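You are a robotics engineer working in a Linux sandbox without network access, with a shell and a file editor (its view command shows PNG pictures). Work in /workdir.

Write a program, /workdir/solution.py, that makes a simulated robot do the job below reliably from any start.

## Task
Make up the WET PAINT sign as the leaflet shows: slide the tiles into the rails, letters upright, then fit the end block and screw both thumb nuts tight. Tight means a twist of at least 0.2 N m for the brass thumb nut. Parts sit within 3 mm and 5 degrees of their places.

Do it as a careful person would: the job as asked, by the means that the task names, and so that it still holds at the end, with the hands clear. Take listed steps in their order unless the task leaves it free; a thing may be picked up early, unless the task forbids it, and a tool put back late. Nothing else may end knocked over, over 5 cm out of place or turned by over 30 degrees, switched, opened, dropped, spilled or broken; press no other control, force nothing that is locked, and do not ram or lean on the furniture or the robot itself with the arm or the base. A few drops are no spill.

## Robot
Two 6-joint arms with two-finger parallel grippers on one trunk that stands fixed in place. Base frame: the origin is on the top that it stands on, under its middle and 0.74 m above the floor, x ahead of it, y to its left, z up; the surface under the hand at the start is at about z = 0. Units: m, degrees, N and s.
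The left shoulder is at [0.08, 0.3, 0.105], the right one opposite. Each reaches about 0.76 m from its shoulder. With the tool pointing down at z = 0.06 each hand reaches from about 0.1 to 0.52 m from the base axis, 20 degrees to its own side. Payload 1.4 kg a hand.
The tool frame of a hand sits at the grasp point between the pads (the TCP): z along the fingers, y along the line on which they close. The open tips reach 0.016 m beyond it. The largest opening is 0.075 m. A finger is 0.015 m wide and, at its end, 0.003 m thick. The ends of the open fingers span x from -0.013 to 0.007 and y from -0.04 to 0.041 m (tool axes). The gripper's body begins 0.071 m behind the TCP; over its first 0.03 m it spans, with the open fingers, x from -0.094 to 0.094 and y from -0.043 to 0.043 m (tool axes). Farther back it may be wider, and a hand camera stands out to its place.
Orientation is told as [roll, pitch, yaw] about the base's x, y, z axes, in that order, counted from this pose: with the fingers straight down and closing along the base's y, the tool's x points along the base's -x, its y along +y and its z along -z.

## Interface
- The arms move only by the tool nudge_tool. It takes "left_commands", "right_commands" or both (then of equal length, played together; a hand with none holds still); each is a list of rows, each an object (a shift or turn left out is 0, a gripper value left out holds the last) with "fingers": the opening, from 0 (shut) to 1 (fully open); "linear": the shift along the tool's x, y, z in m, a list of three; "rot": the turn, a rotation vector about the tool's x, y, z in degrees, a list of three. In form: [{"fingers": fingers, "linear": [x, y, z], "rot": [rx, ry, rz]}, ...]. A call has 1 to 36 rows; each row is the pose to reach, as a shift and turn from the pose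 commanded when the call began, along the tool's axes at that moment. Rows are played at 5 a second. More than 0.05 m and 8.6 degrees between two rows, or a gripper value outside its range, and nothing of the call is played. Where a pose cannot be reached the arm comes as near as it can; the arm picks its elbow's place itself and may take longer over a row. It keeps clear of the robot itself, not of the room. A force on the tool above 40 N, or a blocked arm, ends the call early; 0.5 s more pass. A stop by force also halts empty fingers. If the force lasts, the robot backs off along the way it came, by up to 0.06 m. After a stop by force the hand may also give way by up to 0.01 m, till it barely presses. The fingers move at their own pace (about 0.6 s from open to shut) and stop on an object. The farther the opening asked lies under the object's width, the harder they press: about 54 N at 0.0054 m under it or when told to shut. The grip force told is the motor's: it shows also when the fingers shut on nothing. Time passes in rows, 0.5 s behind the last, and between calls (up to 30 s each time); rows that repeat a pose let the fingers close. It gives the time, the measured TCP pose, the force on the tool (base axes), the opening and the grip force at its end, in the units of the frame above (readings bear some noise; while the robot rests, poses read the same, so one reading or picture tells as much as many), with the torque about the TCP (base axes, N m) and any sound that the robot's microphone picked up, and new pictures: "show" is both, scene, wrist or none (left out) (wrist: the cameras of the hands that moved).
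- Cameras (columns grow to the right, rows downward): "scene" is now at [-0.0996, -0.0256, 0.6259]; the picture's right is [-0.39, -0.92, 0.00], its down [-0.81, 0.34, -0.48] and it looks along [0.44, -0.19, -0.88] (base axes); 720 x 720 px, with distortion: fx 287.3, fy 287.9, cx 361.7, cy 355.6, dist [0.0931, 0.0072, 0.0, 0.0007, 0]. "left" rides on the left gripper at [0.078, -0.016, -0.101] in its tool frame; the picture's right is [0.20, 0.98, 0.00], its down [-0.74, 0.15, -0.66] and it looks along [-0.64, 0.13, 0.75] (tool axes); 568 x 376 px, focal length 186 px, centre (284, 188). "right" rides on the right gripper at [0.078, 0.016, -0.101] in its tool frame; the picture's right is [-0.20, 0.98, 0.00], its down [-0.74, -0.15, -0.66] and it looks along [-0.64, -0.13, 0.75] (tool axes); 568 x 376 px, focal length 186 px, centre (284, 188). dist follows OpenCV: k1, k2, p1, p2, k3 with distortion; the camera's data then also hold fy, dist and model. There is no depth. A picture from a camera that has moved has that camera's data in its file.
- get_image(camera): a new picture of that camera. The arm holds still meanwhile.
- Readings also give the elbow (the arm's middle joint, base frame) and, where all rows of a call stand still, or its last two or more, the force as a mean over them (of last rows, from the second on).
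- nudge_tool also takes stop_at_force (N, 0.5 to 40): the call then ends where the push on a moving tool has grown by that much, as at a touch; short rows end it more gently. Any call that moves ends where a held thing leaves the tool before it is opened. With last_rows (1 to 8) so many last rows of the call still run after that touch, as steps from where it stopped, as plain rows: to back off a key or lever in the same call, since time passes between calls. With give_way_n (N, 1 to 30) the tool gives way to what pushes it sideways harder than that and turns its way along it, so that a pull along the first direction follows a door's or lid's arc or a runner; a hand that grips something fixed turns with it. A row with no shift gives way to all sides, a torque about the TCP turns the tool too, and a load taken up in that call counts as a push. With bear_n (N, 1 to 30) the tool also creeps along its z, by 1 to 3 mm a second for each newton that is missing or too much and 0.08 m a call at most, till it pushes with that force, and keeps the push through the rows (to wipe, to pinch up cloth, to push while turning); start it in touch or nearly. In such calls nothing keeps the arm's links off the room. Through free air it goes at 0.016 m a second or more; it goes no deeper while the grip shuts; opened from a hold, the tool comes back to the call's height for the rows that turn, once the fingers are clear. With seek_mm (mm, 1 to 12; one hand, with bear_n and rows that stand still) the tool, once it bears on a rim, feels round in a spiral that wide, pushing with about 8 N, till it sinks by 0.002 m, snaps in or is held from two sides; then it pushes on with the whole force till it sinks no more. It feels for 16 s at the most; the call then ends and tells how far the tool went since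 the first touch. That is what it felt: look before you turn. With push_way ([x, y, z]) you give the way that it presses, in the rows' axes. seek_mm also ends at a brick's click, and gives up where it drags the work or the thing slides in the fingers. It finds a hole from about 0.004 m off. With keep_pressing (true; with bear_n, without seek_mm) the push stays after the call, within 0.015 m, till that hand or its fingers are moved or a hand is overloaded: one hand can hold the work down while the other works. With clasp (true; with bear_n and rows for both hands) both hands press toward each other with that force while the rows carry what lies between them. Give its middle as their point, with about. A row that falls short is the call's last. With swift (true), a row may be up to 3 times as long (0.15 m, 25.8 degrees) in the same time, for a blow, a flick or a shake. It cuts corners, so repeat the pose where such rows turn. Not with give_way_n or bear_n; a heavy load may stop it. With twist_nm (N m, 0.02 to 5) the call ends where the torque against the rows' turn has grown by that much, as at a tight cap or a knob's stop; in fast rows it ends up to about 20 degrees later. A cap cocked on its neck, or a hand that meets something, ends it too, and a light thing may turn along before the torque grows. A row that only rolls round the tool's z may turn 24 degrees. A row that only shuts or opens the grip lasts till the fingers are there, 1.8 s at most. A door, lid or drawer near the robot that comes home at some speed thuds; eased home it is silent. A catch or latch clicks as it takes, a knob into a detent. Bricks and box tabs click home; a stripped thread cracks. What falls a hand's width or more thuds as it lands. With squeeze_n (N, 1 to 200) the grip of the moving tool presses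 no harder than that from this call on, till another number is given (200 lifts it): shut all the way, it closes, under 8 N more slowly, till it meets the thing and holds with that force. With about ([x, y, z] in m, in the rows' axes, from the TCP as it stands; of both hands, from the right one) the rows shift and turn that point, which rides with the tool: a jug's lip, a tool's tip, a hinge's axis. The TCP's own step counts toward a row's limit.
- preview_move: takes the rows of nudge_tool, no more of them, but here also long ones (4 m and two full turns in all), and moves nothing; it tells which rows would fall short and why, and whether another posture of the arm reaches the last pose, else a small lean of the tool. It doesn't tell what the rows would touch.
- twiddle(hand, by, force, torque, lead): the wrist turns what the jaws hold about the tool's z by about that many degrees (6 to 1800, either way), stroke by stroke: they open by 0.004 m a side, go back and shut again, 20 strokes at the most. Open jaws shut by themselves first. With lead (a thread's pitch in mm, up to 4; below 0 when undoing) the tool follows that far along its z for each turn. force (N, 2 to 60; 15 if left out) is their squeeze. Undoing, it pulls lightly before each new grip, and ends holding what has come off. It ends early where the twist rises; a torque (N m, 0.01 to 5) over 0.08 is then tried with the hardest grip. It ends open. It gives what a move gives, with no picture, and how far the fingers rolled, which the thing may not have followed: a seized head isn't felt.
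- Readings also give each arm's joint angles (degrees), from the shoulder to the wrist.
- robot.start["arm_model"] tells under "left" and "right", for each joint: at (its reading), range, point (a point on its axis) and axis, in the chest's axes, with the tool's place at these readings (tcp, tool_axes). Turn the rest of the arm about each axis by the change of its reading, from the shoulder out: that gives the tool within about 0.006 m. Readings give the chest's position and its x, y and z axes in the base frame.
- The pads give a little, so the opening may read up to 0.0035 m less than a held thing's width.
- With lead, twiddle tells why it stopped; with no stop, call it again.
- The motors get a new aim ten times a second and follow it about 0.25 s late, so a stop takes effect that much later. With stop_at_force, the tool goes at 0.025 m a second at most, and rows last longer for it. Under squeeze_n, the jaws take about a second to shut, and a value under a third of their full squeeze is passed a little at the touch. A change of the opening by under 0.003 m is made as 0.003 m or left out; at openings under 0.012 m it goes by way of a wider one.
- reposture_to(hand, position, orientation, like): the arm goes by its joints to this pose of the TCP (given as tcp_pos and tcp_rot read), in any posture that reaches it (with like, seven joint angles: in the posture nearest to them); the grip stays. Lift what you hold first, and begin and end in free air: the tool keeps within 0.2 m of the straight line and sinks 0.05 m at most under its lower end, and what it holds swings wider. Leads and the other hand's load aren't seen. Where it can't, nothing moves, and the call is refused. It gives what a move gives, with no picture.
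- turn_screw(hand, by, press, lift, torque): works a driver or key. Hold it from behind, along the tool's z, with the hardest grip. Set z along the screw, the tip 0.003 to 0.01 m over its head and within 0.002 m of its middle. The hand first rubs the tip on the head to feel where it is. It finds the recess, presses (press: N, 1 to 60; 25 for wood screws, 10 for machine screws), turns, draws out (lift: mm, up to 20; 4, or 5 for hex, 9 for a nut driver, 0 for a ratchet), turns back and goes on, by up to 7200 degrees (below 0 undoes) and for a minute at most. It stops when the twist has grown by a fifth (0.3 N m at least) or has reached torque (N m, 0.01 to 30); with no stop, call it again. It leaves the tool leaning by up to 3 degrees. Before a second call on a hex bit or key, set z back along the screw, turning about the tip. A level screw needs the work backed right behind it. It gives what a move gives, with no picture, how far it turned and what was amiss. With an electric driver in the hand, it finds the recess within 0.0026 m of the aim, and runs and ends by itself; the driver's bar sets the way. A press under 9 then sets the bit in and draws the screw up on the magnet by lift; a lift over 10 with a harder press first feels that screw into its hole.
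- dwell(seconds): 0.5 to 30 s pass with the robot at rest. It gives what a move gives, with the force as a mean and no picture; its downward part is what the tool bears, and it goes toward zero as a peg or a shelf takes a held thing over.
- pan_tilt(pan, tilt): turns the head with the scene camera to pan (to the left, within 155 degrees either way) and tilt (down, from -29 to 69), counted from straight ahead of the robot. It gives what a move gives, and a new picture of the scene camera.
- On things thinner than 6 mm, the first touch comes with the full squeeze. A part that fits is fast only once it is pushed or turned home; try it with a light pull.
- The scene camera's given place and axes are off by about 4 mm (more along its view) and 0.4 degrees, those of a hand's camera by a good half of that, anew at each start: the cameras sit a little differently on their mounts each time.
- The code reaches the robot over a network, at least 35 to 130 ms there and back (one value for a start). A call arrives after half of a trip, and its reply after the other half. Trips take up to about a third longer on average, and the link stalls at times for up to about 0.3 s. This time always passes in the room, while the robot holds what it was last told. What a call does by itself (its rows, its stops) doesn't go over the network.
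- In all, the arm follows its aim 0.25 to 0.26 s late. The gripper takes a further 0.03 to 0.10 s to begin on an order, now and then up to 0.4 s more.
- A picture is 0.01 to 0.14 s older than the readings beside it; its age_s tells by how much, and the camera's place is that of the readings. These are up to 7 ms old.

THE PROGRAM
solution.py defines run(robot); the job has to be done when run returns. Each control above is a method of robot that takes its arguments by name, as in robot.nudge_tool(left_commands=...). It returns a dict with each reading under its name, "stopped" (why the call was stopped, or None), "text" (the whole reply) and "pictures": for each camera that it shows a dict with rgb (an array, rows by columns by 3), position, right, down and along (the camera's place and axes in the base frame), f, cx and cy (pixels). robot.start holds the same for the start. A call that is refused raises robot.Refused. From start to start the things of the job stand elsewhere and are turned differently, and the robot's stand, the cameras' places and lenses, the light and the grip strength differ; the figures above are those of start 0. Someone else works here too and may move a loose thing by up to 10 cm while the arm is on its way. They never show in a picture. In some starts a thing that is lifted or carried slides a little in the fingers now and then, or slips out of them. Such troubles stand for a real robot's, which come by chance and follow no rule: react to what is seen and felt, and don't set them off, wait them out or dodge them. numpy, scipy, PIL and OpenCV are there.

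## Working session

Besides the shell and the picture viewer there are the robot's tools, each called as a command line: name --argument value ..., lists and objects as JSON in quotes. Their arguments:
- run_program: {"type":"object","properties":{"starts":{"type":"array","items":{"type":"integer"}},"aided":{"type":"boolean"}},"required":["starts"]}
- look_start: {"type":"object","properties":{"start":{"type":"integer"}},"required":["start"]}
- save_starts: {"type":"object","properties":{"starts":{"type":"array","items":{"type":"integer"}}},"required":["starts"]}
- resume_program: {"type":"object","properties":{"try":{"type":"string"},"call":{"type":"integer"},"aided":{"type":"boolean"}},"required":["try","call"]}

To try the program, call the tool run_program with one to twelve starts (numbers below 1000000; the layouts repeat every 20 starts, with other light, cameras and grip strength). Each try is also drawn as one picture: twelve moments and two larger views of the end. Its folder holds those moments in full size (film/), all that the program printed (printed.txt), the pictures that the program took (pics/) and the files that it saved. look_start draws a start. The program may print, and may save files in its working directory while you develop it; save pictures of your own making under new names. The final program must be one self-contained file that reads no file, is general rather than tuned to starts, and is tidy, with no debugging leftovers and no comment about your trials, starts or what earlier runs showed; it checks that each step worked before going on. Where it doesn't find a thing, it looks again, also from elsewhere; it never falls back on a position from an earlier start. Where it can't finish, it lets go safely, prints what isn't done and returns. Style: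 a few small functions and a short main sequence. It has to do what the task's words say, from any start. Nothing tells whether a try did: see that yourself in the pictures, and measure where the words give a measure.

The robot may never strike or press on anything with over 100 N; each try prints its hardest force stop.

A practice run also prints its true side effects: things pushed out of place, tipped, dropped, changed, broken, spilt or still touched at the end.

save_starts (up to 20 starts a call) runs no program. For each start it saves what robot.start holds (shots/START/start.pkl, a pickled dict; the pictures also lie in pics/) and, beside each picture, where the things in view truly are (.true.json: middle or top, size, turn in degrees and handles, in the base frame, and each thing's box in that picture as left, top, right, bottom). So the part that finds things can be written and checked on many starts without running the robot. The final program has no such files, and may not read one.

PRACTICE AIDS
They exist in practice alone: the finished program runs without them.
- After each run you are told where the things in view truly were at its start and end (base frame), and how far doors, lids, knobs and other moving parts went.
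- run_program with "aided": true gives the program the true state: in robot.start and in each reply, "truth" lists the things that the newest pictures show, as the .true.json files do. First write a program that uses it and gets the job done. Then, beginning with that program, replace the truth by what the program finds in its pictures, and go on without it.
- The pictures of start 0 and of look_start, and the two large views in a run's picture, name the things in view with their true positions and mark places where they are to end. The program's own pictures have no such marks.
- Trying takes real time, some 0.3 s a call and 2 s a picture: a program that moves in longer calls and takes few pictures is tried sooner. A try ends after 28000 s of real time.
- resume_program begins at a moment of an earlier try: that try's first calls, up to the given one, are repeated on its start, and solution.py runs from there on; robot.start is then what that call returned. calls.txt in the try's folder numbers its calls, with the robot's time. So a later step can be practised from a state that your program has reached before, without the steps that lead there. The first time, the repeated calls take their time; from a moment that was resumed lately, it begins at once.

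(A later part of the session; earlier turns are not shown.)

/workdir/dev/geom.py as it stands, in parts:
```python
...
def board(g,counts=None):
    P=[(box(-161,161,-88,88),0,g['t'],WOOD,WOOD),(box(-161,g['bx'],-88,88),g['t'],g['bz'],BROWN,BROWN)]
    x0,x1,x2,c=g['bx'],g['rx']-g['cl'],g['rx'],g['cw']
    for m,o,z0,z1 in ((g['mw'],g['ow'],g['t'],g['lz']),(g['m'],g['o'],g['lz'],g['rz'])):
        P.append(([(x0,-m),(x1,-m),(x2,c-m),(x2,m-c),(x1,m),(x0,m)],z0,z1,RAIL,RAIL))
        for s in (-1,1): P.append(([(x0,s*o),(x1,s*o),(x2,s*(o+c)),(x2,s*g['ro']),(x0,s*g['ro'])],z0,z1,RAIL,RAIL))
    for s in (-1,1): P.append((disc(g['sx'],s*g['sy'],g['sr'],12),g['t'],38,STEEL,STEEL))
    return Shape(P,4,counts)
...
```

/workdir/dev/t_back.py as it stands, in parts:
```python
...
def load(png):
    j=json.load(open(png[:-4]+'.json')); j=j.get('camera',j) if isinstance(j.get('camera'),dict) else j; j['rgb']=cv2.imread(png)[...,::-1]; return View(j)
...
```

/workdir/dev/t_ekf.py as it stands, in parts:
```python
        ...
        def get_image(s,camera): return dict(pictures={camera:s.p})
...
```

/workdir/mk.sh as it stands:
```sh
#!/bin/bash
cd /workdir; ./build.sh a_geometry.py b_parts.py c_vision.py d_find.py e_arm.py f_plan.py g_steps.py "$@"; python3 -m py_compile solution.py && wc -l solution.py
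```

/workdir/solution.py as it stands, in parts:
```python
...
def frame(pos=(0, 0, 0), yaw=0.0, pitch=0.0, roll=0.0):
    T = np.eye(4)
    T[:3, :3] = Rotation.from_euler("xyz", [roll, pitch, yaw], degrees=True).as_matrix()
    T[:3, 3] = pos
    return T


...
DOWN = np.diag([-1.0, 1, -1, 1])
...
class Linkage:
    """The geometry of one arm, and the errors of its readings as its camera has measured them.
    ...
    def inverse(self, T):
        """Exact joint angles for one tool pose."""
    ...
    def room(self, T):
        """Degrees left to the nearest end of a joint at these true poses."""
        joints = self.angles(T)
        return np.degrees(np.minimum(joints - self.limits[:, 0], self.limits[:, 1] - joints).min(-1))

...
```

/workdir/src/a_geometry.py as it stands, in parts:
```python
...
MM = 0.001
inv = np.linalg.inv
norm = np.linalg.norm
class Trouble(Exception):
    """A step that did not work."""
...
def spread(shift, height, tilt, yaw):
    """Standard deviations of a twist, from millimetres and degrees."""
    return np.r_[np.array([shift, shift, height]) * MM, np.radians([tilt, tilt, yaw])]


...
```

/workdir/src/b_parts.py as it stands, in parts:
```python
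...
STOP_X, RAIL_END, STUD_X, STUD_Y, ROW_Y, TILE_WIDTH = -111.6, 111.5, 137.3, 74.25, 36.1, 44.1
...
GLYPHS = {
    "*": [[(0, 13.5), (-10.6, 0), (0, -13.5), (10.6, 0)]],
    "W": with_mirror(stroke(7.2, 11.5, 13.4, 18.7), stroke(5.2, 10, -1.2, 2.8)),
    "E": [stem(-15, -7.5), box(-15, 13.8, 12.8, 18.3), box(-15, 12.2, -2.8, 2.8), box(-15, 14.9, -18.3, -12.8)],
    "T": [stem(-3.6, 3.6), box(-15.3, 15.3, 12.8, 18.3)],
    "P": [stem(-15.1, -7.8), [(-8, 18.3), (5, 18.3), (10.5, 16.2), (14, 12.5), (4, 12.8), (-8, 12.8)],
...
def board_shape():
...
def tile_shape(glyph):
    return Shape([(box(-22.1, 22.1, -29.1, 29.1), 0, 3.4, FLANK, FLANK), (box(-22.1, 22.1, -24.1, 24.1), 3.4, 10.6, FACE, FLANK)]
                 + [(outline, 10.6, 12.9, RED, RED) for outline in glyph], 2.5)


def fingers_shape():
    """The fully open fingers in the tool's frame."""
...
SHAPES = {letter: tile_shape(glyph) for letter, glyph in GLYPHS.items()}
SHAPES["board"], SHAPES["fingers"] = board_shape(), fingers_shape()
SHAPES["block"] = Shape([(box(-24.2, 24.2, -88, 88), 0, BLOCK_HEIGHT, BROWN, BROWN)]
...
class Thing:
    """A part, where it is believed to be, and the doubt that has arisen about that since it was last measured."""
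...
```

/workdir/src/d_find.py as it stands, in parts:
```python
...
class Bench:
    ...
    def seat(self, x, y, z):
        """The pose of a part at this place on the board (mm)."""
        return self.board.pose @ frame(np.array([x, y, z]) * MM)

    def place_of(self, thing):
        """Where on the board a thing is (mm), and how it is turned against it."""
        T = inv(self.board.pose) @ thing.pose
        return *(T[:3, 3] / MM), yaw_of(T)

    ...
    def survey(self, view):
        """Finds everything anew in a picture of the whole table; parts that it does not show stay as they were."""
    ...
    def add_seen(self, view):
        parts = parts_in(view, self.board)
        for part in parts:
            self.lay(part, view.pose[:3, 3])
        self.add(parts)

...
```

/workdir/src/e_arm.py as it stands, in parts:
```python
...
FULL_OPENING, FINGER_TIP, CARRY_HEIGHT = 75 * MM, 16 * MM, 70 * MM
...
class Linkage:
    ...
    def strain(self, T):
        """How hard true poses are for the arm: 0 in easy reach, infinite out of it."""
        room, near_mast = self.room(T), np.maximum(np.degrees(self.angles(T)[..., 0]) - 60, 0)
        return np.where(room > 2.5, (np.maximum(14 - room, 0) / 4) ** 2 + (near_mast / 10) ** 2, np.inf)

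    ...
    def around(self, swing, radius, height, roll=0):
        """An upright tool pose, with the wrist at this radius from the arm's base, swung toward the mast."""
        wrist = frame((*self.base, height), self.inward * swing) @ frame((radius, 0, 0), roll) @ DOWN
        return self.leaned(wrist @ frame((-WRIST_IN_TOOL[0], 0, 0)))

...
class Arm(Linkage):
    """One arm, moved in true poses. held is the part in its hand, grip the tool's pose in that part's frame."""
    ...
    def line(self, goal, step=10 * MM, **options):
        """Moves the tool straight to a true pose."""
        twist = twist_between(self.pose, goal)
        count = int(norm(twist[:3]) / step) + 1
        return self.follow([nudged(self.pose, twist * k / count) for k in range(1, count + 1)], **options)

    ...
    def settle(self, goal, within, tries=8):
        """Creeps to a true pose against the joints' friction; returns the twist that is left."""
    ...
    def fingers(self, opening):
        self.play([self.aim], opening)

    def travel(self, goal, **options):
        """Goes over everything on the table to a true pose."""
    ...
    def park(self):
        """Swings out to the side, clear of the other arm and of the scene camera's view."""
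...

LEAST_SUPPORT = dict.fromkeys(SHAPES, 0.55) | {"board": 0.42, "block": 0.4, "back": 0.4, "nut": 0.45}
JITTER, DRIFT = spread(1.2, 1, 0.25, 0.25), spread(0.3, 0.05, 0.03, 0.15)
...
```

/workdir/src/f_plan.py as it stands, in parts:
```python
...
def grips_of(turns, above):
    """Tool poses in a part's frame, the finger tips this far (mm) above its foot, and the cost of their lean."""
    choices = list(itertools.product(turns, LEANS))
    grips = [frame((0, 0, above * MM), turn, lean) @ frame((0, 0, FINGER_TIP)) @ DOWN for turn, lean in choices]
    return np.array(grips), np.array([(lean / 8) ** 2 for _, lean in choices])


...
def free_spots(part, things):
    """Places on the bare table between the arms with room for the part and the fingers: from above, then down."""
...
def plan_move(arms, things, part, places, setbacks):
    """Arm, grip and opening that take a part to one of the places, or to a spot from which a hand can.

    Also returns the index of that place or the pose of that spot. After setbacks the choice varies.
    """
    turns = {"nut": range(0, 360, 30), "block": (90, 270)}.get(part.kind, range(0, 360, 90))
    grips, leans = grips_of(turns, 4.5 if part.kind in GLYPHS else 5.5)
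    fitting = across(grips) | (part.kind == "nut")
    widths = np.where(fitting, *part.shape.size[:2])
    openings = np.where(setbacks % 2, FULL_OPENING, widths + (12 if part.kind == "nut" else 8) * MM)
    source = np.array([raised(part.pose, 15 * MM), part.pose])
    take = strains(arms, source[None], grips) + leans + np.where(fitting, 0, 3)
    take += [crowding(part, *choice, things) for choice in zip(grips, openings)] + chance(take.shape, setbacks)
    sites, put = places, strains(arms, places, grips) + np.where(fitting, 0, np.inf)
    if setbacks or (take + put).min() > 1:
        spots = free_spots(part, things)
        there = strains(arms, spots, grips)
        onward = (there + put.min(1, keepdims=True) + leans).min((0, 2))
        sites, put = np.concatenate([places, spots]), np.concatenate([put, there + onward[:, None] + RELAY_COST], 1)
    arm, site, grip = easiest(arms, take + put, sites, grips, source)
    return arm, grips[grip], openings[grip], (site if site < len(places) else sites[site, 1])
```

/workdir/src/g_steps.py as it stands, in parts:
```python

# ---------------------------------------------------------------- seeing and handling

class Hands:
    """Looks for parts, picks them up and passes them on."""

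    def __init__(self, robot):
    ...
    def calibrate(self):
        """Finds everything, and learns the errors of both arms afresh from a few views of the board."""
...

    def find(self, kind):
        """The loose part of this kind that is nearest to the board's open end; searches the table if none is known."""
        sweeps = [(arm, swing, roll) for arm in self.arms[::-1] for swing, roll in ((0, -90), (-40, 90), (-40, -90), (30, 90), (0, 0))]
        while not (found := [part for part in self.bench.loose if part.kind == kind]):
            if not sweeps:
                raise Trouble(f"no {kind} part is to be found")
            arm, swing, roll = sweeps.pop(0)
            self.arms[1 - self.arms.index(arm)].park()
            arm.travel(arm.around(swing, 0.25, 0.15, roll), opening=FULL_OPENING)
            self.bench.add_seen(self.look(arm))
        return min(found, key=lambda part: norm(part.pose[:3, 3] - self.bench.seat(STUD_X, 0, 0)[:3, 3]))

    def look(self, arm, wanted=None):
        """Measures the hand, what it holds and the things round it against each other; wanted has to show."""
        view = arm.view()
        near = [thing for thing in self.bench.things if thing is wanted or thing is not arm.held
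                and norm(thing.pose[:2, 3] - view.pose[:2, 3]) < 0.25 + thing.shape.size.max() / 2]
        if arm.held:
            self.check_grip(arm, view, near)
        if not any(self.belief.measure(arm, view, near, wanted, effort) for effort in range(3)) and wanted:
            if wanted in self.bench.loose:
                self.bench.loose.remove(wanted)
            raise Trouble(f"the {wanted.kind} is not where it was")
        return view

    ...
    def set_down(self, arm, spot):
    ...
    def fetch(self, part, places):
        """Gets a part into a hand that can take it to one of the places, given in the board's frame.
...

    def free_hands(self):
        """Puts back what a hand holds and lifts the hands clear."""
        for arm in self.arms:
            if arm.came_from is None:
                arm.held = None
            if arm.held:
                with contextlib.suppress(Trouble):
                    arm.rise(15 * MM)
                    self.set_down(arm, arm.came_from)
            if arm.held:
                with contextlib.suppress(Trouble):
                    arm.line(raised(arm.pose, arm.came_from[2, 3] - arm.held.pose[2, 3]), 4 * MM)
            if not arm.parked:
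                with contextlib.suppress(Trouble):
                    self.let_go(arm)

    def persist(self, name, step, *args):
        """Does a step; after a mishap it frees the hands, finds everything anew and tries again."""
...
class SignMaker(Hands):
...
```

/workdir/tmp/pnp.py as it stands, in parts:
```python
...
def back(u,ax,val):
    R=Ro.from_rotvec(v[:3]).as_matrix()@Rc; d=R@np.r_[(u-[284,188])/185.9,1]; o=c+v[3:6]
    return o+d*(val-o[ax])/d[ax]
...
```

```bash
cd /workdir && cat src/c_vision.py src/d_find.py; cat src/z_debug.py src/z_t.py; cat tmp/s.sh; cat build.sh
```

```text
# ---------------------------------------------------------------- measuring in a picture

def features(rgb):
    """Brightness and two colour ratios, so that steps between materials hardly depend on the light."""
    g = np.log(np.asarray(rgb, np.float32) + 25)
    return np.stack([0.5 * g.mean(-1), g[..., 0] - g[..., 1], g[..., 1] - g[..., 2]], -1)


def sample(image, px):
    px = px.astype(np.float32)
    return cv2.remap(image, px[..., 0], px[..., 1], cv2.INTER_LINEAR, borderMode=cv2.BORDER_REPLICATE)


class View:
    """One picture with its camera; solids are the parts of the hand in front of it, in the camera's frame."""

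    def __init__(self, picture):
        self.rgb = picture["rgb"].astype(np.float32)
        self.feat = features(cv2.GaussianBlur(self.rgb, (0, 0), 0.6))
        self.pose = frame(picture["position"])
        self.pose[:3, :3] = Rotation.from_matrix(np.array([picture[k] for k in ("right", "down", "along")]).T).as_matrix()
        self.focal = np.array([picture["f"], picture.get("fy", picture["f"])])
        self.centre = np.array([picture["cx"], picture["cy"]]) - 0.5
        self.dist = picture.get("dist", np.zeros(5))
        self.solids = []

    def project(self, points):
        q = apply(inv(self.pose), points)
        xy = q[..., :2] / np.maximum(q[..., 2:], 1e-3)
        x, y, r2 = xy[..., 0], xy[..., 1], np.minimum((xy ** 2).sum(-1), 9)
        k1, k2, p1, p2, k3 = self.dist
        skew = np.stack([2 * p1 * x * y + p2 * (r2 + 2 * x * x), p1 * (r2 + 2 * y * y) + 2 * p2 * x * y], -1)
        return (xy * (1 + r2 * (k1 + r2 * (k2 + r2 * k3)))[..., None] + skew) * self.focal + self.centre

    def inside(self, px, margin=3):
        return ((px > margin) & (px < np.array(self.rgb.shape[1::-1]) - 1 - margin)).all(-1)

    def contour(self, thing, scenery):
        """The thing's edge points that show here: their indices, normals and the colour step across them."""
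        points = apply(thing.pose, thing.shape.points)
        index = np.flatnonzero(self.inside(self.project(points)))
        points, tangents = points[index], thing.shape.tangents[index] @ thing.pose[:3, :3].T
        rays = points - self.pose[:3, 3]
        across = np.cross(rays, tangents)
        sine = norm(across, axis=1) / norm(rays, axis=1)
        across /= np.maximum(sine, 1e-6)[:, None] * self.focal[0]
        targets = np.vstack([points + k * across for k in (-1.2, -0.05, 0.05, 1.2)])
        bodies = [(t.pose, t.shape.solids) for t in scenery] + [(self.pose, self.solids)]
        stuff, depth = (a.reshape(4, -1) for a in cast(self.pose[:3, 3], targets, bodies))
        step = features(COLOURS[stuff[3]]) - features(COLOURS[stuff[0]])
        good = (stuff[0] == stuff[1]) & (stuff[2] == stuff[3]) & (stuff != HAND).all(0) & (sine > 0.25)
        good &= (abs(depth[1:3].min(0) - 1) * norm(rays, axis=1) < 2 * MM) & (norm(step, axis=1) > 0.1)
        along = self.project(points[good] + 1e-5 * tangents[good]) - self.project(points[good])
        return index[good], np.c_[-along[:, 1], along[:, 0]] / norm(along, axis=1, keepdims=True), step[good]

    def edges(self, thing, scenery, reach):
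        """For each contour point the best matching edge within reach pixels: index, pixel, normal, strength."""
        index, normals, step = self.contour(thing, scenery)
        if len(index) == 0:
            return index, normals, normals, np.zeros(0)
        px, rows = self.project(apply(thing.pose, thing.shape.points[index])), np.arange(len(index))
        s = np.arange(-reach - 2, reach + 2.01, 0.5)
        grid, aside = px[:, None] + s[None, :, None] * normals[:, None], 0.8 * normals[:, None, ::-1] * [1, -1]
        feat, rgb = (sum(sample(image, grid + k * aside) for k in (-1, 0, 1)) / 3 for image in (self.feat, self.rgb))
        s, change, size = s[2:-2], feat[:, 4:] - feat[:, :-4], norm(step, axis=1, keepdims=True)
        match = np.einsum("nsc,nc->ns", change, step / size)
        score = match * np.maximum(match, 0) / (norm(change, axis=2) + 1e-6) / size
        best = (np.minimum(score, 0.6 + 0.3 * score) * np.exp(-0.4 * (s / reach) ** 2))[:, 2:-2].argmax(1) + 2
        change = rgb[:, 3:-1] - rgb[:, 1:-3]
        slope = np.einsum("nsc,nc->ns", change, change[rows, best])
        peak = np.clip(best + slope[rows[:, None], best[:, None] + np.arange(-2, 3)].argmax(1) - 2, 1, len(s) - 2)
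        a, b, c = (slope[rows, peak + k] for k in (-1, 0, 1))
        offset = s[peak] + 0.5 * np.clip(0.5 * (a - c) / np.minimum(a - 2 * b + c, -1e-6), -1, 1)
        return index, px + offset[:, None] * normals, normals, score[rows, best]

    def support(self, things, scenery):
        """The share of the things' outlines that lies on edges, along the worse direction; 0 if little shows."""
        met, across = np.zeros(0, bool), np.zeros(0, bool)
        for thing in things:
            index, target, normals, strength = self.edges(thing, scenery, 2)
            miss = ((target - self.project(apply(thing.pose, thing.shape.points[index]))) * normals).sum(1)
            met = np.r_[met, (abs(miss) < 1.2) & (strength > 0.15)]
            across = np.r_[across, abs(thing.shape.tangents[index, 0]) < 0.7]
        shares = [part.mean() for part in (met[across], met[~across]) if len(part) >= 25]
        return min(shares + [met.mean()]) if len(met) >= 15 else 0


def misses(view, thing, found, scale):
    """Weighted distances from a thing's outline to the edges found, and their slopes by camera and thing twist."""
    index, target, normals, strength = found
    points = apply(thing.pose, thing.shape.points[index])
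    px = view.project(points)
    miss = ((target - px) * normals).sum(1)
    slope = np.stack([((view.project(points + 1e-6 * e) - px) * normals).sum(1) for e in np.eye(3)], 1) / 1e-6
    by_camera, by_thing = (np.c_[slope, np.cross(points - T[:3, 3], slope)] for T in (view.pose, thing.pose))
    weight = np.clip(strength / 0.3, 0, 1) / (1 + (miss / scale) ** 2) / max(scale, 0.7)
    return weight * miss, weight[:, None] * np.c_[-by_camera, by_thing]


def fit(view, things, scenery, prior, reaches, expected=None, ignored=()):
    """Moves the camera and the things till the outlines lie on the edges; returns the covariance of their twists.

    prior is that covariance beforehand, the camera's first, about the expected poses (else the present ones).
    """
    movers, known = [view] + things, inv(prior)
    expected = expected or [mover.pose for mover in movers]
    for reach in reaches:
        found = {thing: view.edges(thing, scenery, reach) for thing in things if thing not in ignored}
        for scale in (reach / 2, reach / 4, max(reach / 6, 0.4)):
            H, g = known.copy(), known @ np.concatenate([twist_between(m.pose, T) for m, T in zip(movers, expected)])
            for thing in found:
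                miss, J = misses(view, thing, found[thing], scale)
                rows = np.r_[:6, 6 * movers.index(thing) + np.arange(6)]
                H[np.ix_(rows, rows)] += J.T @ J
                g[rows] += J.T @ miss
            for mover, twist in zip(movers, np.linalg.solve(H, g).reshape(-1, 6)):
                mover.pose = nudged(mover.pose, twist)
    return inv(H)


def line_up(view, things, cov):
    """Tries many camera poses within the covariance, and takes the one that lays the outlines nearest to edges."""
    marks = [np.zeros((0, 9))]
    for thing in things:
        index, normals, step = view.contour(thing, things)
        wanted = normals[:, :, None] * (step / (step ** 2).sum(1, keepdims=True))[:, None]
        marks.append(np.c_[apply(thing.pose, thing.shape.points[index]), wanted.reshape(-1, 6)])
    marks = np.vstack(marks)
    marks, best, random = marks[::len(marks) // 300 + 1], np.zeros((1, 6)), np.random.default_rng(0)
    for blur, share, count in ((4, 1.5, 5000), (2.5, 0.4, 60), (1.8, 0.15, 40)):
        soft = cv2.GaussianBlur(view.feat, (0, 0), blur) * blur / 2.8
        slopes = np.dstack([cv2.Sobel(soft, -1, 1, 0), cv2.Sobel(soft, -1, 0, 1)])
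        twists = np.vstack(best[:, None] + share * random.multivariate_normal(np.zeros(6), cov, (len(best), count)))
        turns = Rotation.from_rotvec(twists[:, 3:]).as_matrix() @ view.pose[:3, :3]
        q = (marks[:, :3] - view.pose[:3, 3] - twists[:, None, :3]) @ turns
        px = q[..., :2] / q[..., 2:] * view.focal + view.centre
        at = np.clip(px.round().astype(int), 0, np.array(view.rgb.shape[1::-1]) - 1)
        match = np.clip(np.einsum("rnc,nc->rn", slopes[at[..., 1], at[..., 0]], marks[:, 3:]), -0.2, 0.6)
        best = twists[np.argsort(-(match * view.inside(px)).sum(1))[:40]]
    view.pose = nudged(view.pose, best[0])


# ---------------------------------------------------------------- finding things

def plan_of(shape, cell, margin):
    """How a shape looks from above, as features."""
    half = np.round((shape.size[:2] / 2 + margin) / cell).astype(int)
    fine = np.zeros((*(4 * (2 * half[::-1] + 1)), 3), np.float32)
    fine[:] = (COLOURS[TABLE] + COLOURS[TRAY]) / 2
    for outline, _, _, top, _ in sorted(shape.prisms, key=lambda prism: prism[2]):
        corners = (np.array(outline) * MM / cell + half) * 4 + 1.5
        cv2.fillPoly(fine, [corners.round().astype(np.int32)], COLOURS[top].tolist())
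    coarse = cv2.resize(fine, None, fx=0.25, fy=0.25, interpolation=cv2.INTER_AREA)
    return features(cv2.GaussianBlur(coarse, (0, 0), 0.6))


def best_match(view, kind, centre, radius, shape=None):
    """Score and pose where a thing of this kind fits best about a centre."""
    shape = shape or SHAPES[kind]
    cell, height = max(2 * MM, shape.size.max() / 70), {"block": 6, "nut": 9, "board": 17}.get(kind, 12) * MM
    plan = plan_of(shape, cell, 0 if kind in GLYPHS else 7 * MM)
    steps, half = int(radius / cell), np.array(plan.shape[1::-1]) // 2
    grid = np.dstack(np.meshgrid(*[np.arange(-steps - h, steps + h + 1) * cell for h in half], [height]))
    grain = np.random.default_rng(0).normal(0, 0.02, grid.shape).astype(np.float32)
    found = []
    for yaw in np.arange(0, SYMMETRY.get(kind, 360), 5) - 180:
        chart = sample(view.feat, view.project(apply(frame(centre, yaw), grid))) + grain
        _, score, _, at = cv2.minMaxLoc(cv2.matchTemplate(chart, plan, cv2.TM_CCOEFF_NORMED))
        found.append((score, frame(centre, yaw) @ frame((*(np.array(at) - steps) * cell, 0))))
    return max(found, key=lambda match: match[0])


def like(old, pose, kind):
    """The pose, or its look-alike for a symmetric part that is turned most like the old one."""
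    turn = yaw_of(old) - yaw_of(pose)
    return pose @ frame(yaw=turn - wrap(turn, SYMMETRY.get(kind, 360)))


def patches(view, material, smallest, longest, hidden=()):
    """Patches of a material's colour within the arms' range, off the hidden things: middle, size (mm), turn."""
    grid = np.dstack(np.meshgrid(np.arange(-50, 600, 2), np.arange(-800, 750, 2), [13])) * MM
    px = view.project(grid)
    chart, shown = sample(view.feat, px), view.inside(px)
    grey = shown & (norm(chart[..., 1:], axis=-1) < 0.2)
    light, redder, yellower = np.moveaxis(chart - (np.median(chart[grey], axis=0) if grey.any() else 0), -1, 0)
    mask = shown & {RED: redder - yellower > 0.3,
                    FACE: (light > 0.1) & (abs(redder) < 0.1) & (abs(yellower) < 0.12),
                    BRASS: (yellower > 0.45) & (redder < 0.3),
                    BROWN: (redder > 0.13) & (abs(yellower - 0.2) < 0.22) & (light < -0.08),
                    TRAY: (yellower > 0.14) & (redder < 0.28) & (light > -0.15)}[material]
    for thing in hidden:
        mask &= (abs(apply(inv(thing.pose), grid)) > thing.shape.size / 2 + 10 * MM)[..., :2].any(-1)
    count, labels, stats, _ = cv2.connectedComponentsWithStats(mask.astype(np.uint8))
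    boxes = [cv2.minAreaRect((grid[labels == k][:, :2] / MM).astype(np.float32))
             for k in range(1, count) if stats[k, cv2.CC_STAT_AREA] * 4 > smallest]
    return [(np.r_[middle, 0] * MM, size, turn) for middle, size, turn in boxes if max(size) < longest]


def trays_in(view, board):
    found = patches(view, TRAY, 15000, 320, [board])
    return [Thing("tray", frame(middle, turn + 90 * (size[0] > size[1]))) for middle, size, turn in found if min(size) > 190]


def tiles_in(view):
    """The tiles that show, each red patch given the letter that suits it best among those of the sign."""
    letters = ROWS[0][0] + ROWS[1][0]
    tried = [{letter: best_match(view, letter, middle, 8 * MM) for letter in GLYPHS}
             for middle, _, _ in patches(view, RED, 140, 64)]
    scores = np.array([[spot[letter][0] for letter in letters] for spot in tried]).reshape(-1, len(letters))
    return [Thing(letters[k], tried[i][letters[k]][1]) for i, k in zip(*linear_sum_assignment(scores, maximize=True))
            if scores[i, k] > max(0.6, scores[i].max() - 0.06)]


def parts_in(view, board):
    """The tiles, block and nuts that show, as if they lay on the table; a tile face down is a "back"."""
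    parts = tiles_in(view)
    for kind, count, least, found in (("nut", 2, 0.7, patches(view, BRASS, 120, 70)),
                                      ("back", 1, 0.6, patches(view, FACE, 1300, 80, parts)),
                                      ("block", 1, 0.55, patches(view, BROWN, 4000, 230, [board]))):
        tried = sorted((best_match(view, kind, middle, 22 * MM) for middle, _, _ in found), key=lambda m: -m[0])
        parts += [Thing(kind, pose) for score, pose in tried[:count] if score > least]
    return parts


class Bench:
    """What is known to be on the table.

    Parts go from loose to fitted (on the board, still movable) to fixed (one body with the board).
    """

    def __init__(self):
        self.board, self.trays, self.loose, self.fitted, self.fixed = Thing("board"), [], [], [], []

    @property
    def things(self):
        return [self.board] + self.fitted + self.trays + self.loose

    def seat(self, x, y, z):
        """The pose of a part at this place on the board (mm)."""
        return self.board.pose @ frame(np.array([x, y, z]) * MM)

    def place_of(self, thing):
        """Where on the board a thing is (mm), and how it is turned against it."""
        T = inv(self.board.pose) @ thing.pose
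        return *(T[:3, 3] / MM), yaw_of(T)

    def fix(self, parts):
        self.board.shape = joined(self.board, parts)
        self.fixed += [(part.kind, inv(self.board.pose) @ part.pose) for part in parts]
        self.loose, self.fitted = ([part for part in group if part not in parts] for group in (self.loose, self.fitted))

    def survey(self, view):
        """Finds everything anew in a picture of the whole table; parts that it does not show stay as they were."""
        score, pose = best_match(view, "board", (0.3, 0, 0), 0.4, joined(self.board, self.fitted))
        if score < 0.5:
            raise Trouble("the board is not to be seen")
        shift = pose @ inv(self.board.pose)
        for thing in [self.board] + self.fitted:
            thing.pose, thing.doubt = shift @ thing.pose, level(5, 3)
        earlier = [part for part in self.loose if part.pose[2, 3] < 30 * MM and part.kind != "back"]
        self.loose, self.trays = [], trays_in(view, self.board)
        self.add_seen(view)
        flat = [thing for thing in self.things if thing.doubt[2] < MM]
        fit(view, flat, self.things, independent(EXACT, *[thing.doubt for thing in flat]), (3, 2, 2))
        for part in earlier:
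            part.doubt = np.maximum(part.doubt, level(5, 3))
        self.add(earlier)

    def add_seen(self, view):
        parts = parts_in(view, self.board)
        for part in parts:
            self.lay(part, view.pose[:3, 3])
        self.add(parts)

    def add(self, parts):
        """Adds those of the parts that are not known yet."""
        known = self.loose + self.fitted + [Thing(kind, self.board.pose @ place) for kind, place in self.fixed]
        kinds = [thing.kind for thing in known]
        for part in parts:
            gaps = {thing: norm(thing.pose[:2, 3] - part.pose[:2, 3]) for thing in known if thing.kind == part.kind}
            if min(gaps.values(), default=np.inf) < 1.3 * part.shape.size[0]:
                known.remove(min(gaps, key=gaps.get))
            elif kinds.count(part.kind) < STOCK.count(part.kind):
                self.loose.append(part)
                kinds.append(part.kind)

    def lay(self, part, eye):
        """Moves a part along the line of sight, from the table onto what lies under it."""
        sky = part.pose[:3, 3] + (0, 0, 1)
        bodies = [(thing.pose, thing.shape.solids) for thing in [self.board] + self.trays]
        heights = 1 - np.minimum(cast(sky, apply(part.pose, part.foot(0.8, 13)), bodies)[1], 1)
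        part.pose = frame((eye - part.pose[:3, 3]) * np.median(heights) / eye[2]) @ part.pose
        if heights.max() > 6 * MM:
            part.doubt = spread(6, 5, 8, 4)


# ---- development only
import pickle, traceback, time as _time
np.set_printoptions(precision=1,suppress=True,linewidth=220)
_N=[0]; _T=[0,None]; _CALLS=[]
def fmt(t): return np.r_[t[:3]*1000,np.degrees(t[3:])]
def overlay(view,things,scenery,sc=2):
    im=cv2.resize(view.rgb[:,:,::-1].astype(np.uint8),None,fx=sc,fy=sc,interpolation=cv2.INTER_CUBIC)
    for t in things:
        idx,tg,n,st=view.edges(t,scenery,2); px=view.project(apply(t.pose,t.shape.points[idx])); off=((tg-px)*n).sum(1)
        for p,o,s in zip(px,off,st):
            x,y=((p+.5)*sc-.5).round().astype(int); im[y:y+2,x:x+2]=(0,255,0) if abs(o)<1.2 and s>.15 else (255,0,255)
    return im
class _Robot:
    def __init__(s,r): s._r=r; s.start=r.start; s.Refused=r.Refused; s.calls=0
    def __getattr__(s,name):
        def call(**k):
            r=getattr(s._r,name)(**k); s.calls+=1; _T[0]=r.get('time',_T[0]); _T[1]=r.get('truth',_T[1]); _T[2:]=[s.calls]
            if name=='nudge_tool' and (r['stopped'] or 'out of reach' in r['text']): print('   !! call',s.calls,[l.replace('approached as far as the arm can','')[:200] for l in r['text'].split('\n') if 'stopped' in l or 'out of reach' in l])
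            if name=='nudge_tool':
                odd=[l[:200] for l in r['text'].split('\n') if not re.match(r'(time|left.|right.|chest|head pan|$)',l) and 'stopped' not in l and 'out of reach' not in l]
                if odd: print('   !! odd',s.calls,odd)
                _CALLS.append((s.calls,k,r['text']))
            if 'twist_nm' in k: print('   stroke twist',r['left_wrist_torque' if 'left_commands' in k else 'right_wrist_torque'][2])
            snd=[l for l in r['text'].split('\n') if 'sound' in l or 'heard' in l or 'thud' in l or 'crack' in l]
            if snd: print('   !! sound',s.calls,snd)
            return r
        return call
_view=Arm.view
def _v(self):
    self.last_view=_view(self); return self.last_view
Arm.view=_v
_look=Hands.look
def _l(self,arm,wanted=None):
    p0=arm.pose; g0=arm.grip; _N[0]+=1; ok='FAIL'
    try:
        r=_look(self,arm,wanted); ok=''; return r
    finally:
        v=arm.last_view; near=[t for t in self.bench.things if t is not arm.held]
        sup=[(t,v.support([t],near)) for t in near]
        im=overlay(v,near,near); h=''
        if arm.held:
            v.solids=v.solids[:3]; h=' held %s %.2f'%(fmt(twist_between(inv(g0),inv(arm.grip))),v.support([arm.held],near+[arm.held]) or 0)
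            im2=overlay(v,[arm.held],near+[arm.held]); m=(im2[...,1]==255)&(im2[...,0]==0)|(im2[...,1]==0)&(im2[...,0]==255); im[m]=im2[m]
        print(' L%d c%d %s %s%s'%(_N[0],_T[2],arm.hand[0],ok,fmt(twist_between(p0,arm.pose))),' '.join('%s%s:%.2f'%('>'*(t is wanted),t.kind,s) for t,s in sup if (t is wanted or 0<s<.55 and t.kind!='tray'))+h+''.join(' @%s'%np.array(self.bench.place_of(t)) for t in [arm.held]+self.bench.loose+self.bench.fitted[-1:] if t and (t.kind in('nut','block') or t is wanted) and abs(self.bench.place_of(t)[0]-120)<45 and abs(self.bench.place_of(t)[1])<80))
        cv2.imwrite('o%03d.jpg'%_N[0],im,[1,80])
Hands.look=_l
_pm=plan_move
def plan_move(arms,things,part,places,chance):
    c=_T[2]; arm,grip,op,goal=_pm(arms,things,part,places,chance)
    print(' plan',part.kind,(part.pose[:3,3]*1000).round(),arm.hand,'turn %.0f lean %.0f'%(yaw_of(grip@DOWN),tilt_of(grip@DOWN)),goal if np.ndim(goal)==0 else 'relay %s %.0f'%((goal[:2,3]*1000).round(),yaw_of(goal)),'calls',_T[2]-c)
    return arm,grip,op,goal
_ps=Hands.persist
def _p(self,name,step,*a):
    print('==',name,'t=%.0f call %s'%(_T[0],_T[2:]))
    r=_ps(self,name,step,*a)
    return r
Hands.persist=_p
_sv=Bench.survey
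def _s(self,view):
    _N[0]+=1
    try: _sv(self,view)
    finally:
        print(' S%d'%_N[0],' '.join('%s%s:%.2f'%(t.kind,(t.pose[:3,3]*1000).round().astype(int).tolist() if t.kind in('board','nut','block') or t.doubt[2]>MM else '',view.support([t],self.things) or 0) for t in self.things))
        cv2.imwrite('o%03d.jpg'%_N[0],overlay(view,self.things,self.things)[240:1000],[1,85])
Bench.survey=_s
_pst=SignMaker.plan_strokes
def _pp(self,y):
    arm,grip,arc=_pst(self,y); print(' strokes',arm.hand,'lean %.0f'%tilt_of(grip@DOWN),arc[[0,-1]]); return arm,grip,arc
SignMaker.plan_strokes=_pp
_wr=SignMaker.wring
def _w(self,arm):
    m=_wr(self,arm); print('  wring %.2f'%m); return m
SignMaker.wring=_w
_st=Arm.settle
def _se(self,goal,within,tries=8):
    c=_T[2]; m=_st(self,goal,within,tries)
    if (abs(m)>within).any(): print('   settle left',fmt(m),_T[2]-c)
    return m
Arm.settle=_se
_cal=Hands.calibrate
def _c(self):
    _cal(self)
    for a in self.arms: print(' cal',a.hand,np.degrees(a.errors[:6]),fmt(a.errors[6:12]),'lens',fmt(twist_between(np.eye(4),a.lens)),'%.2f'%a.lens_support)
Hands.calibrate=_c
_ms=Belief.measure
def _m(self,arm,view,things,wanted,effort):
    if effort: print('   effort',effort)
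    return _ms(self,arm,view,things,wanted,effort)
Belief.measure=_m
_run=run
def run(robot):
    with open('out.txt','w') as f, contextlib.redirect_stdout(f):
        t0=_time.time(); _T[2:]=[0]
        try: _run(_Robot(robot))
        except Exception: traceback.print_exc(file=f)
        pickle.dump(_CALLS,open('calls.pkl','wb'))
        print('END t=%.0f calls %d real %.0f'%(_T[0],_T[2],_time.time()-t0))
def assume(m,rows=0,block=False,nuts=()):
    b=m.bench; parts=[Thing(l,b.seat(home_x(i),y,DECK)) for w,y in ROWS[:rows] for i,l in enumerate(w)]
    if block: parts+=[Thing('block',b.seat(STUD_X,0,DECK))]
    parts+=[Thing('nut',b.seat(STUD_X,y,DECK+BLOCK_HEIGHT)) for y in nuts]; b.fix(parts)
def verbose(robot):
    can=Arm.can
    def c(self,poses):
        pm=robot._r.preview_move; txt=[]
        class P:
            def preview_move(s,**k): r=pm(**k); txt.append(r['text']); return r
        old=self.robot; self.robot=P(); ok=can(self,poses); self.robot=old
        print(self.hand[0],ok,np.degrees(self.angles(poses[-1])).round().astype(int),(poses[-1][:3,3]*1000).round().astype(int),re.sub(r'(, \d+)+(, \d+)',r'..\2',txt[0])[27:150].replace('\n','|')); return ok
    Arm.can=c

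def _run(robot):
    a=Arm(robot,'right')
    def pv(d): print(d,robot._r.preview_move(**a.commands([frame(np.array(d)*MM)@a.aim]))['text'][:200])
    for d in((0,0,10),(0,0,40),(0,5,0),(0,10,0),(0,20,0),(0,20,5),(0,30,10),(20,0,0),(15,15,3),(-20,0,0)): pv(d)
    try: a.play([frame((0.002*k,0.005*k,0.001*k))@a.aim for k in range(1,6)])
    except Trouble as e: print(e)
    print(a.read[:3,3]*1000)
    try: a.play([frame((0,0,0.005*k))@a.aim for k in range(1,6)])
    except Trouble as e: print(e)
    print(a.read[:3,3]*1000)
#!/bin/bash
# short log: everything but the plain looks
for r in "$@"; do for d in runs/$r*; do echo "#### $d"; grep -vE '^ L[0-9]+ c[0-9]+ . \[[^]]*\] (>[A-Za-z*]+:[01]\.[0-9]+)?( held \[[^]]*\] [01]\.[0-9]+)?( @\[[^]]*\])*$' $d/out.txt | grep -vE '^ plan .* (0|relay.*) calls [0-9]$|^== tile|stroke twist' | cut -c1-200; done; done
#!/bin/bash
cd /workdir/src; cat "$@" > ../solution.py
```

```bash
cd /workdir && cat dev/lib.py | head -40; ./mk.sh z_debug.py; cat > tmp/t_meet.py <<'E'
import sys,pickle; sys.path.insert(0,'/workdir')
from solution import *
st=pickle.load(open('shots/0/start.pkl','rb'))
L,R=Linkage(st,'left'),Linkage(st,'right')
print(np.degrees(L.limits).round(),np.degrees(R.limits).round(),L.base)
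for x in (0.3,0.36,0.42):
  for z in (0.15,0.22):
    for a in (L,R):
      for roll in (0,90,-90,180):
        T=frame((x,0,z),roll=a.inward*90)@frame(yaw=roll)@DOWN
        print(x,z,a.hand,roll,T[:3,2].round(1),T[:3,0].round(1),np.degrees(a.inverse(T)).round(),a.room(T).round())
E
python3 tmp/t_meet.py
```

```text
import sys,pickle,glob,time,json
exec(''.join(open('/workdir/src/'+f).read() for f in ('a_geometry.py','b_parts.py','c_vision.py','d_find.py','e_arm.py')))
np.set_printoptions(precision=1,suppress=True,linewidth=200)
def fmt(t): return np.r_[t[:3]*1000,np.degrees(t[3:])]
def kind(n): return 'board' if 'board' in n else 'tray' if 'tray' in n else 'block' if n=='end block' else 'nut' if 'nut' in n else ('*' if 'diamond' in n else n.split()[1].upper()) if 'tile' in n else None
def true_things(truth):
    out={}
    for x in truth:
        k=kind(x['name'])
        if k: t=Thing(k,frame((*x['centre'][:2],x['foot_top_z'][0]),x['yaw'])); t.doubt=level(.4,.3); out[k,tuple(x['centre'])]=t
    return list(out.values())
1484 solution.py
[[-148.  173.]
 [ -88.  118.]
 [  29.  175.]
 [ -88.   88.]
 [   2.  178.]
 [-118.  118.]] [[-148.  173.]
 [ -88.  118.]
 [  29.  175.]
 [ -88.   88.]
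 [   2.  178.]
 [-118.  118.]] [0.1 0.3]
0.3 0.15 left 0 [ 0. -1. -0.] [-1.  0.  0.] [ 25.  17. 142. -69.  25.  90.] 19.0
0.3 0.15 left 90 [ 0. -1. -0.] [-0. -0.  1.] [ 29.  24. 153. -87.  29. 180.] -62.0
0.3 0.15 left -90 [ 0. -1. -0.] [-0.  0. -1.] [ 29.  -0. 148. -58.  29.   0.] 27.0
0.3 0.15 left 180 [ 0. -1. -0.] [ 1. -0.  0.] [ 34.   4. 160. -74.  34. -90.] 14.0
0.3 0.15 right 0 [ 0.  1. -0.] [-1.  0.  0.] [ 25.  17. 142. -69.  25.  90.] 19.0
0.3 0.15 right 90 [ 0.  1. -0.] [-0. -0. -1.] [ 29.  -0. 148. -58.  29.  -0.] 27.0
0.3 0.15 right -90 [ 0.  1. -0.] [-0.  0.  1.] [ 29.  24. 153. -86.  29. 180.] -62.0
0.3 0.15 right 180 [ 0.  1. -0.] [ 1. -0. -0.] [ 34.   4. 160. -74.  34. -90.] 14.0
0.3 0.22 left 0 [ 0. -1. -0.] [-1.  0.  0.] [ 25.   4. 136. -50.  25.  90.] 23.0
0.3 0.22 left 90 [ 0. -1. -0.] [-0. -0.  1.] [ 29.   4. 150. -64.  29. 180.] -62.0
0.3 0.22 left -90 [ 0. -1. -0.] [-0.  0. -1.] [ 29. -11. 138. -37.  29.   0.] 27.0
0.3 0.22 left 180 [ 0. -1. -0.] [ 1. -0.  0.] [ 34. -15. 152. -48.  34. -90.] 23.0
0.3 0.22 right 0 [ 0.  1. -0.] [-1.  0.  0.] [ 25.   4. 136. -50.  25.  90.] 23.0
0.3 0.22 right 90 [ 0.  1. -0.] [-0. -0. -1.] [ 29. -11. 138. -37.  29.  -0.] 27.0
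0.3 0.22 right -90 [ 0.  1. -0.] [-0.  0.  1.] [ 29.   4. 150. -63.  29. 180.] -62.0
0.3 0.22 right 180 [ 0.  1. -0.] [ 1. -0. -0.] [ 34. -14. 152. -48.  34. -90.] 23.0
0.36 0.15 left 0 [ 0. -1. -0.] [-1.  0.  0.] [ 21.  25. 128. -64.  21.  90.] 19.0
0.36 0.15 left 90 [ 0. -1. -0.] [-0. -0.  1.] [ 24.  29. 140. -79.  24. 180.] -62.0
0.36 0.15 left -90 [ 0. -1. -0.] [-0.  0. -1.] [ 24.  11. 136. -56.  24.   0.] 22.0
0.36 0.15 left 180 [ 0. -1. -0.] [ 1. -0.  0.] [ 28.  13. 148. -71.  28. -90.] 17.0
0.36 0.15 right 0 [ 0.  1. -0.] [-1.  0.  0.] [ 21.  25. 128. -64.  21.  90.] 19.0
0.36 0.15 right 90 [ 0.  1. -0.] [-0. -0. -1.] [ 24.  11. 136. -56.  24.  -0.] 22.0
0.36 0.15 right -90 [ 0.  1. -0.] [-0.  0.  1.] [ 24.  29. 140. -79.  24. 180.] -62.0
0.36 0.15 right 180 [ 0.  1. -0.] [ 1. -0. -0.] [ 28.  13. 148. -71.  28. -90.] 17.0
0.36 0.22 left 0 [ 0. -1. -0.] [-1.  0.  0.] [ 21.  14. 123. -48.  21.  90.] 19.0
0.36 0.22 left 90 [ 0. -1. -0.] [-0. -0.  1.] [ 24.  14. 137. -61.  24. 180.] -62.0
0.36 0.22 left -90 [ 0. -1. -0.] [-0.  0. -1.] [ 24.   1. 127. -38.  24.   0.] 22.0
0.36 0.22 left 180 [ 0. -1. -0.] [ 1. -0.  0.] [ 28.  -2. 142. -50.  28. -90.] 26.0
0.36 0.22 right 0 [ 0.  1. -0.] [-1.  0.  0.] [ 21.  14. 123. -48.  21.  90.] 19.0
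0.36 0.22 right 90 [ 0.  1. -0.] [-0. -0. -1.] [ 24.   1. 127. -38.  24.  -0.] 22.0
0.36 0.22 right -90 [ 0.  1. -0.] [-0.  0.  1.] [ 24.  14. 137. -61.  24. 180.] -62.0
0.36 0.22 right 180 [ 0.  1. -0.] [ 1. -0. -0.] [ 28.  -2. 142. -50.  28. -90.] 26.0
0.42 0.15 left 0 [ 0. -1. -0.] [-1.  0.  0.] [ 18.  34. 113. -57.  18.  90.] 16.0
0.42 0.15 left 90 [ 0. -1. -0.] [-0. -0.  1.] [ 20.  36. 125. -71.  20. 180.] -62.0
0.42 0.15 left -90 [ 0. -1. -0.] [-0.  0. -1.] [ 20.  21. 122. -53.  20.   0.] 18.0
0.42 0.15 left 180 [ 0. -1. -0.] [ 1. -0.  0.] [ 23.  21. 135. -67.  23. -90.] 21.0
0.42 0.15 right 0 [ 0.  1. -0.] [-1.  0.  0.] [ 18.  34. 113. -57.  18.  90.] 16.0
0.42 0.15 right 90 [ 0.  1. -0.] [-0. -0. -1.] [ 20.  21. 122. -52.  20.  -0.] 18.0
0.42 0.15 right -90 [ 0.  1. -0.] [-0.  0.  1.] [ 20.  36. 125. -71.  20. 180.] -62.0
0.42 0.15 right 180 [ 0.  1. -0.] [ 1. -0. -0.] [ 23.  21. 135. -66.  23. -90.] 21.0
0.42 0.22 left 0 [ 0. -1. -0.] [-1.  0.  0.] [ 18.  25. 108. -43.  18.  90.] 16.0
0.42 0.22 left 90 [ 0. -1. -0.] [-0. -0.  1.] [ 20.  23. 123. -57.  20. 180.] -62.0
0.42 0.22 left -90 [ 0. -1. -0.] [-0.  0. -1.] [ 20.  13. 114. -37.  20.   0.] 18.0
0.42 0.22 left 180 [ 0. -1. -0.] [ 1. -0.  0.] [ 23.   9. 130. -49.  23. -90.] 21.0
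0.42 0.22 right 0 [ 0.  1. -0.] [-1.  0.  0.] [ 18.  25. 108. -43.  18.  90.] 16.0
0.42 0.22 right 90 [ 0.  1. -0.] [-0. -0. -1.] [ 20.  13. 114. -37.  20.  -0.] 18.0
0.42 0.22 right -90 [ 0.  1. -0.] [-0.  0.  1.] [ 20.  23. 123. -56.  20. 180.] -62.0
0.42 0.22 right 180 [ 0.  1. -0.] [ 1. -0. -0.] [ 23.   9. 130. -49.  23. -90.] 21.0
```

```bash
cd /workdir && python3 - <<'E'
import re
p='src/g_steps.py'; s=open(p).read()
old=s[s.index('    def find(self, kind):'):s.index('    def look(self, arm, wanted=None):')]
new='''    def other(self, arm):
        return self.arms[1 - self.arms.index(arm)]

    def loose(self, kind):
        return [part for part in self.bench.loose if part.kind == kind]

    def find(self, kind):
        """The loose part of this kind that is nearest to the board's open end; searches the table if none is known."""
        sweeps = list(itertools.product(self.arms[::-1], ((0, -90), (-40, 90), (-40, -90), (30, 90), (0, 0))))
        while not self.loose(kind):
            if not sweeps:
                raise Trouble(f"no {kind} part is to be found")
            arm, (swing, roll) = sweeps.pop(0)
            if kind in GLYPHS and self.loose("back"):
                self.turn_over(*self.loose("back"))
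                self.survey()
            else:
                self.other(arm).park()
                arm.travel(arm.around(swing, 0.25, 0.15, roll), opening=FULL_OPENING)
                self.bench.add_seen(self.look(arm))
        return min(self.loose(kind), key=lambda part: norm(part.pose[:3, 3] - self.bench.seat(STUD_X, 0, 0)[:3, 3]))

'''
s=s.replace(old,new)
s=s.replace('''    def free_hands(self):''','''    def turn_over(self, back):
        """Passes a tile that lies face down to the other hand in the air, and lays it down face up."""
        meetings = [[frame(MEETING, roll=roll) @ frame(yaw=turn)] for roll in (-90, 90) for turn in (-90, 90)]
        giver, _, place = self.fetch(back, inv(self.bench.board.pose) @ meetings)
        giver.travel(self.bench.board.pose @ place[0] @ giver.grip)
        taker, tile = self.other(giver), Thing("blank", back.pose @ frame((0, 0, back.shape.size[2]), pitch=180))
        grips, leans = grips_of((0, 180), 0)
        grip, spots = grips[np.argmin(taker.strain(tile.pose @ grips) + leans)], free_spots(back, self.bench.things)[:, 1]
        spot = spots[np.argmin(taker.strain(spots @ grip) + norm(spots[:, :3, 3] - MEETING, axis=1))]
        taker.travel(tile.pose @ frame((0, 0, 50 * MM)) @ grip, opening=FULL_OPENING)
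        taker.line(tile.pose @ grip)
        taker.settle(tile.pose @ grip, spread(1.5, 1.5, 2, 2))
        taker.held, taker.grip, taker.came_from = tile, grip, spot
        taker.fingers(0)
        giver.held = None
        giver.fingers(FULL_OPENING)
        giver.line(back.pose @ frame((0, 0, 50 * MM)) @ giver.grip)
        giver.park()
        self.set_down(taker, spot)

    def free_hands(self):''')
s=s.replace('''# ---------------------------------------------------------------- seeing and handling
''','''# ---------------------------------------------------------------- seeing and handling

MEETING = (0.3, 0, 0.22)

''')
open(p,'w').write(s)
p='src/b_parts.py'; s=open(p).read()
s=s.replace('''SHAPES["board"], SHAPES["fingers"] = board_shape(), fingers_shape()''','''SHAPES["board"], SHAPES["fingers"], SHAPES["blank"] = board_shape(), fingers_shape(), tile_shape([])''')
open(p,'w').write(s)
p='src/e_arm.py'; s=open(p).read()
s=s.replace('''"back": 0.4,''','''"back": 0.4, "blank": 0.3,''')
open(p,'w').write(s)
p='src/f_plan.py'; s=open(p).read()
s=s.replace('''4.5 if part.kind in GLYPHS else 5.5''','''5.5 if part.kind in ("nut", "block") else 4.5''')
open(p,'w').write(s)
p='src/d_find.py'; s=open(p).read()
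s=s.replace('''("back", 1, 0.6,''','''("back", 1, 0.52,''')
open(p,'w').write(s)
E
cat > src/z_t.py <<'E'

def _run(robot):
    m=SignMaker(robot); m.calibrate()
    b=m.bench
    for t in list(b.loose):
        if t.kind in '*W' and abs(b.place_of(t)[1]-ROW_Y)<8 and abs(b.place_of(t)[0])<120: b.loose.remove(t); b.fitted.append(t)
    b.fitted.sort(key=lambda t:b.place_of(t)[0])
    f=Arm.fingers
    def ff(self,o):
        if self.pose[2,3]>0.2:
            for c in('left','right','scene'):
                cv2.imwrite('h%d_%s.jpg'%(_T[2],c),robot.get_image(camera=c)['pictures'][c]['rgb'][:,:,::-1])
        f(self,o)
        print('fingers',self.hand,o,self.opening)
    Arm.fingers=ff
    m.persist('E',m.fit_tile,'E',ROW_Y,2)
E
./mk.sh z_debug.py z_t.py
```

```text
1533 solution.py
```

resume_program --try "018_start49" --call 222

```text
start 49: the program ran to its end; ended at 444 s after 45 calls; force stops 0; side effects: none; picture: runs/025_start49/film.png
truly, at the start (base frame, m): railed sign board middle [0.279, 0.121, 0.019], turned -5.0 degrees; diamond tile middle [0.437, 0.405, 0.011], turned -81.0 degrees; letter w tile middle [0.465, -0.187, 0.011], turned -85.0 degrees; letter e tile middle [0.338, 0.481, 0.011], turned -81.0 degrees; letter t tile middle [0.267, 0.379, 0.011], turned -81.0 degrees; diamond tile middle [0.386, -0.269, 0.011], turned -85.0 degrees; letter p tile middle [0.253, 0.467, 0.011], turned -81.0 degrees; letter a tile middle [0.471, -0.262, 0.011], turned -85.0 degrees; letter i tile middle [0.423, 0.494, 0.011], turned -81.0 degrees; letter n tile middle [0.352, 0.392, 0.011], turned -81.0 degrees; letter t tile middle [0.38, -0.194, 0.011], turned -85.0 degrees; end block middle [0.421, -0.343, 0.01], turned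 -85.0 degrees; brass thumb nut middle [0.267, -0.191, 0.011], turned -125.0 degrees; brass thumb nut middle [0.12, -0.132, 0.007], turned -35.0 degrees; end block tray middle [0.386, -0.272, 0.007], turned -85.0 degrees; tile tray middle [0.345, 0.436, 0.007], turned -81.0 degrees
truly, at the end (base frame, m): railed sign board middle [0.279, 0.121, 0.019], turned -5.0 degrees; diamond tile middle [0.262, 0.158, 0.021], turned -4.0 degrees; letter w tile middle [0.306, 0.155, 0.021], turned -4.0 degrees; letter e tile middle [0.358, 0.151, 0.021], turned -4.0 degrees; letter t tile middle [0.267, 0.379, 0.011], turned -81.0 degrees; diamond tile middle [0.386, -0.269, 0.011], turned -85.0 degrees; letter a tile middle [0.471, -0.262, 0.011], turned -85.0 degrees; letter i tile middle [0.423, 0.494, 0.011], turned -81.0 degrees; letter n tile middle [0.352, 0.392, 0.011], turned -81.0 degrees; letter t tile middle [0.38, -0.194, 0.011], turned -85.0 degrees; end block middle [0.421, -0.343, 0.01], turned -85.0 degrees; brass thumb nut middle [0.267, -0.191, 0.011], turned -125.0 degrees; brass thumb nut middle [0.12, -0.132, 0.007], turned -35.0 degrees; wet paint sign leaflet middle [0.63, 0.113, 0.133], turned -89.0 degrees; tile tray middle [0.345, 0.436, 0.007], turned -81.0 degrees; orange t-shirt middle [0.297, -0.54, 0.035], its own corners (two of the hem, then the upper outer ends) [[0.216, -0.535, 0.002], [0.292, -0.517, 0.001], [0.313, -0.638, 0.001], [0.236, -0.467, 0.003]], the middle of its top edge [0.389, -0.593, 0.002], 17% lying open
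```

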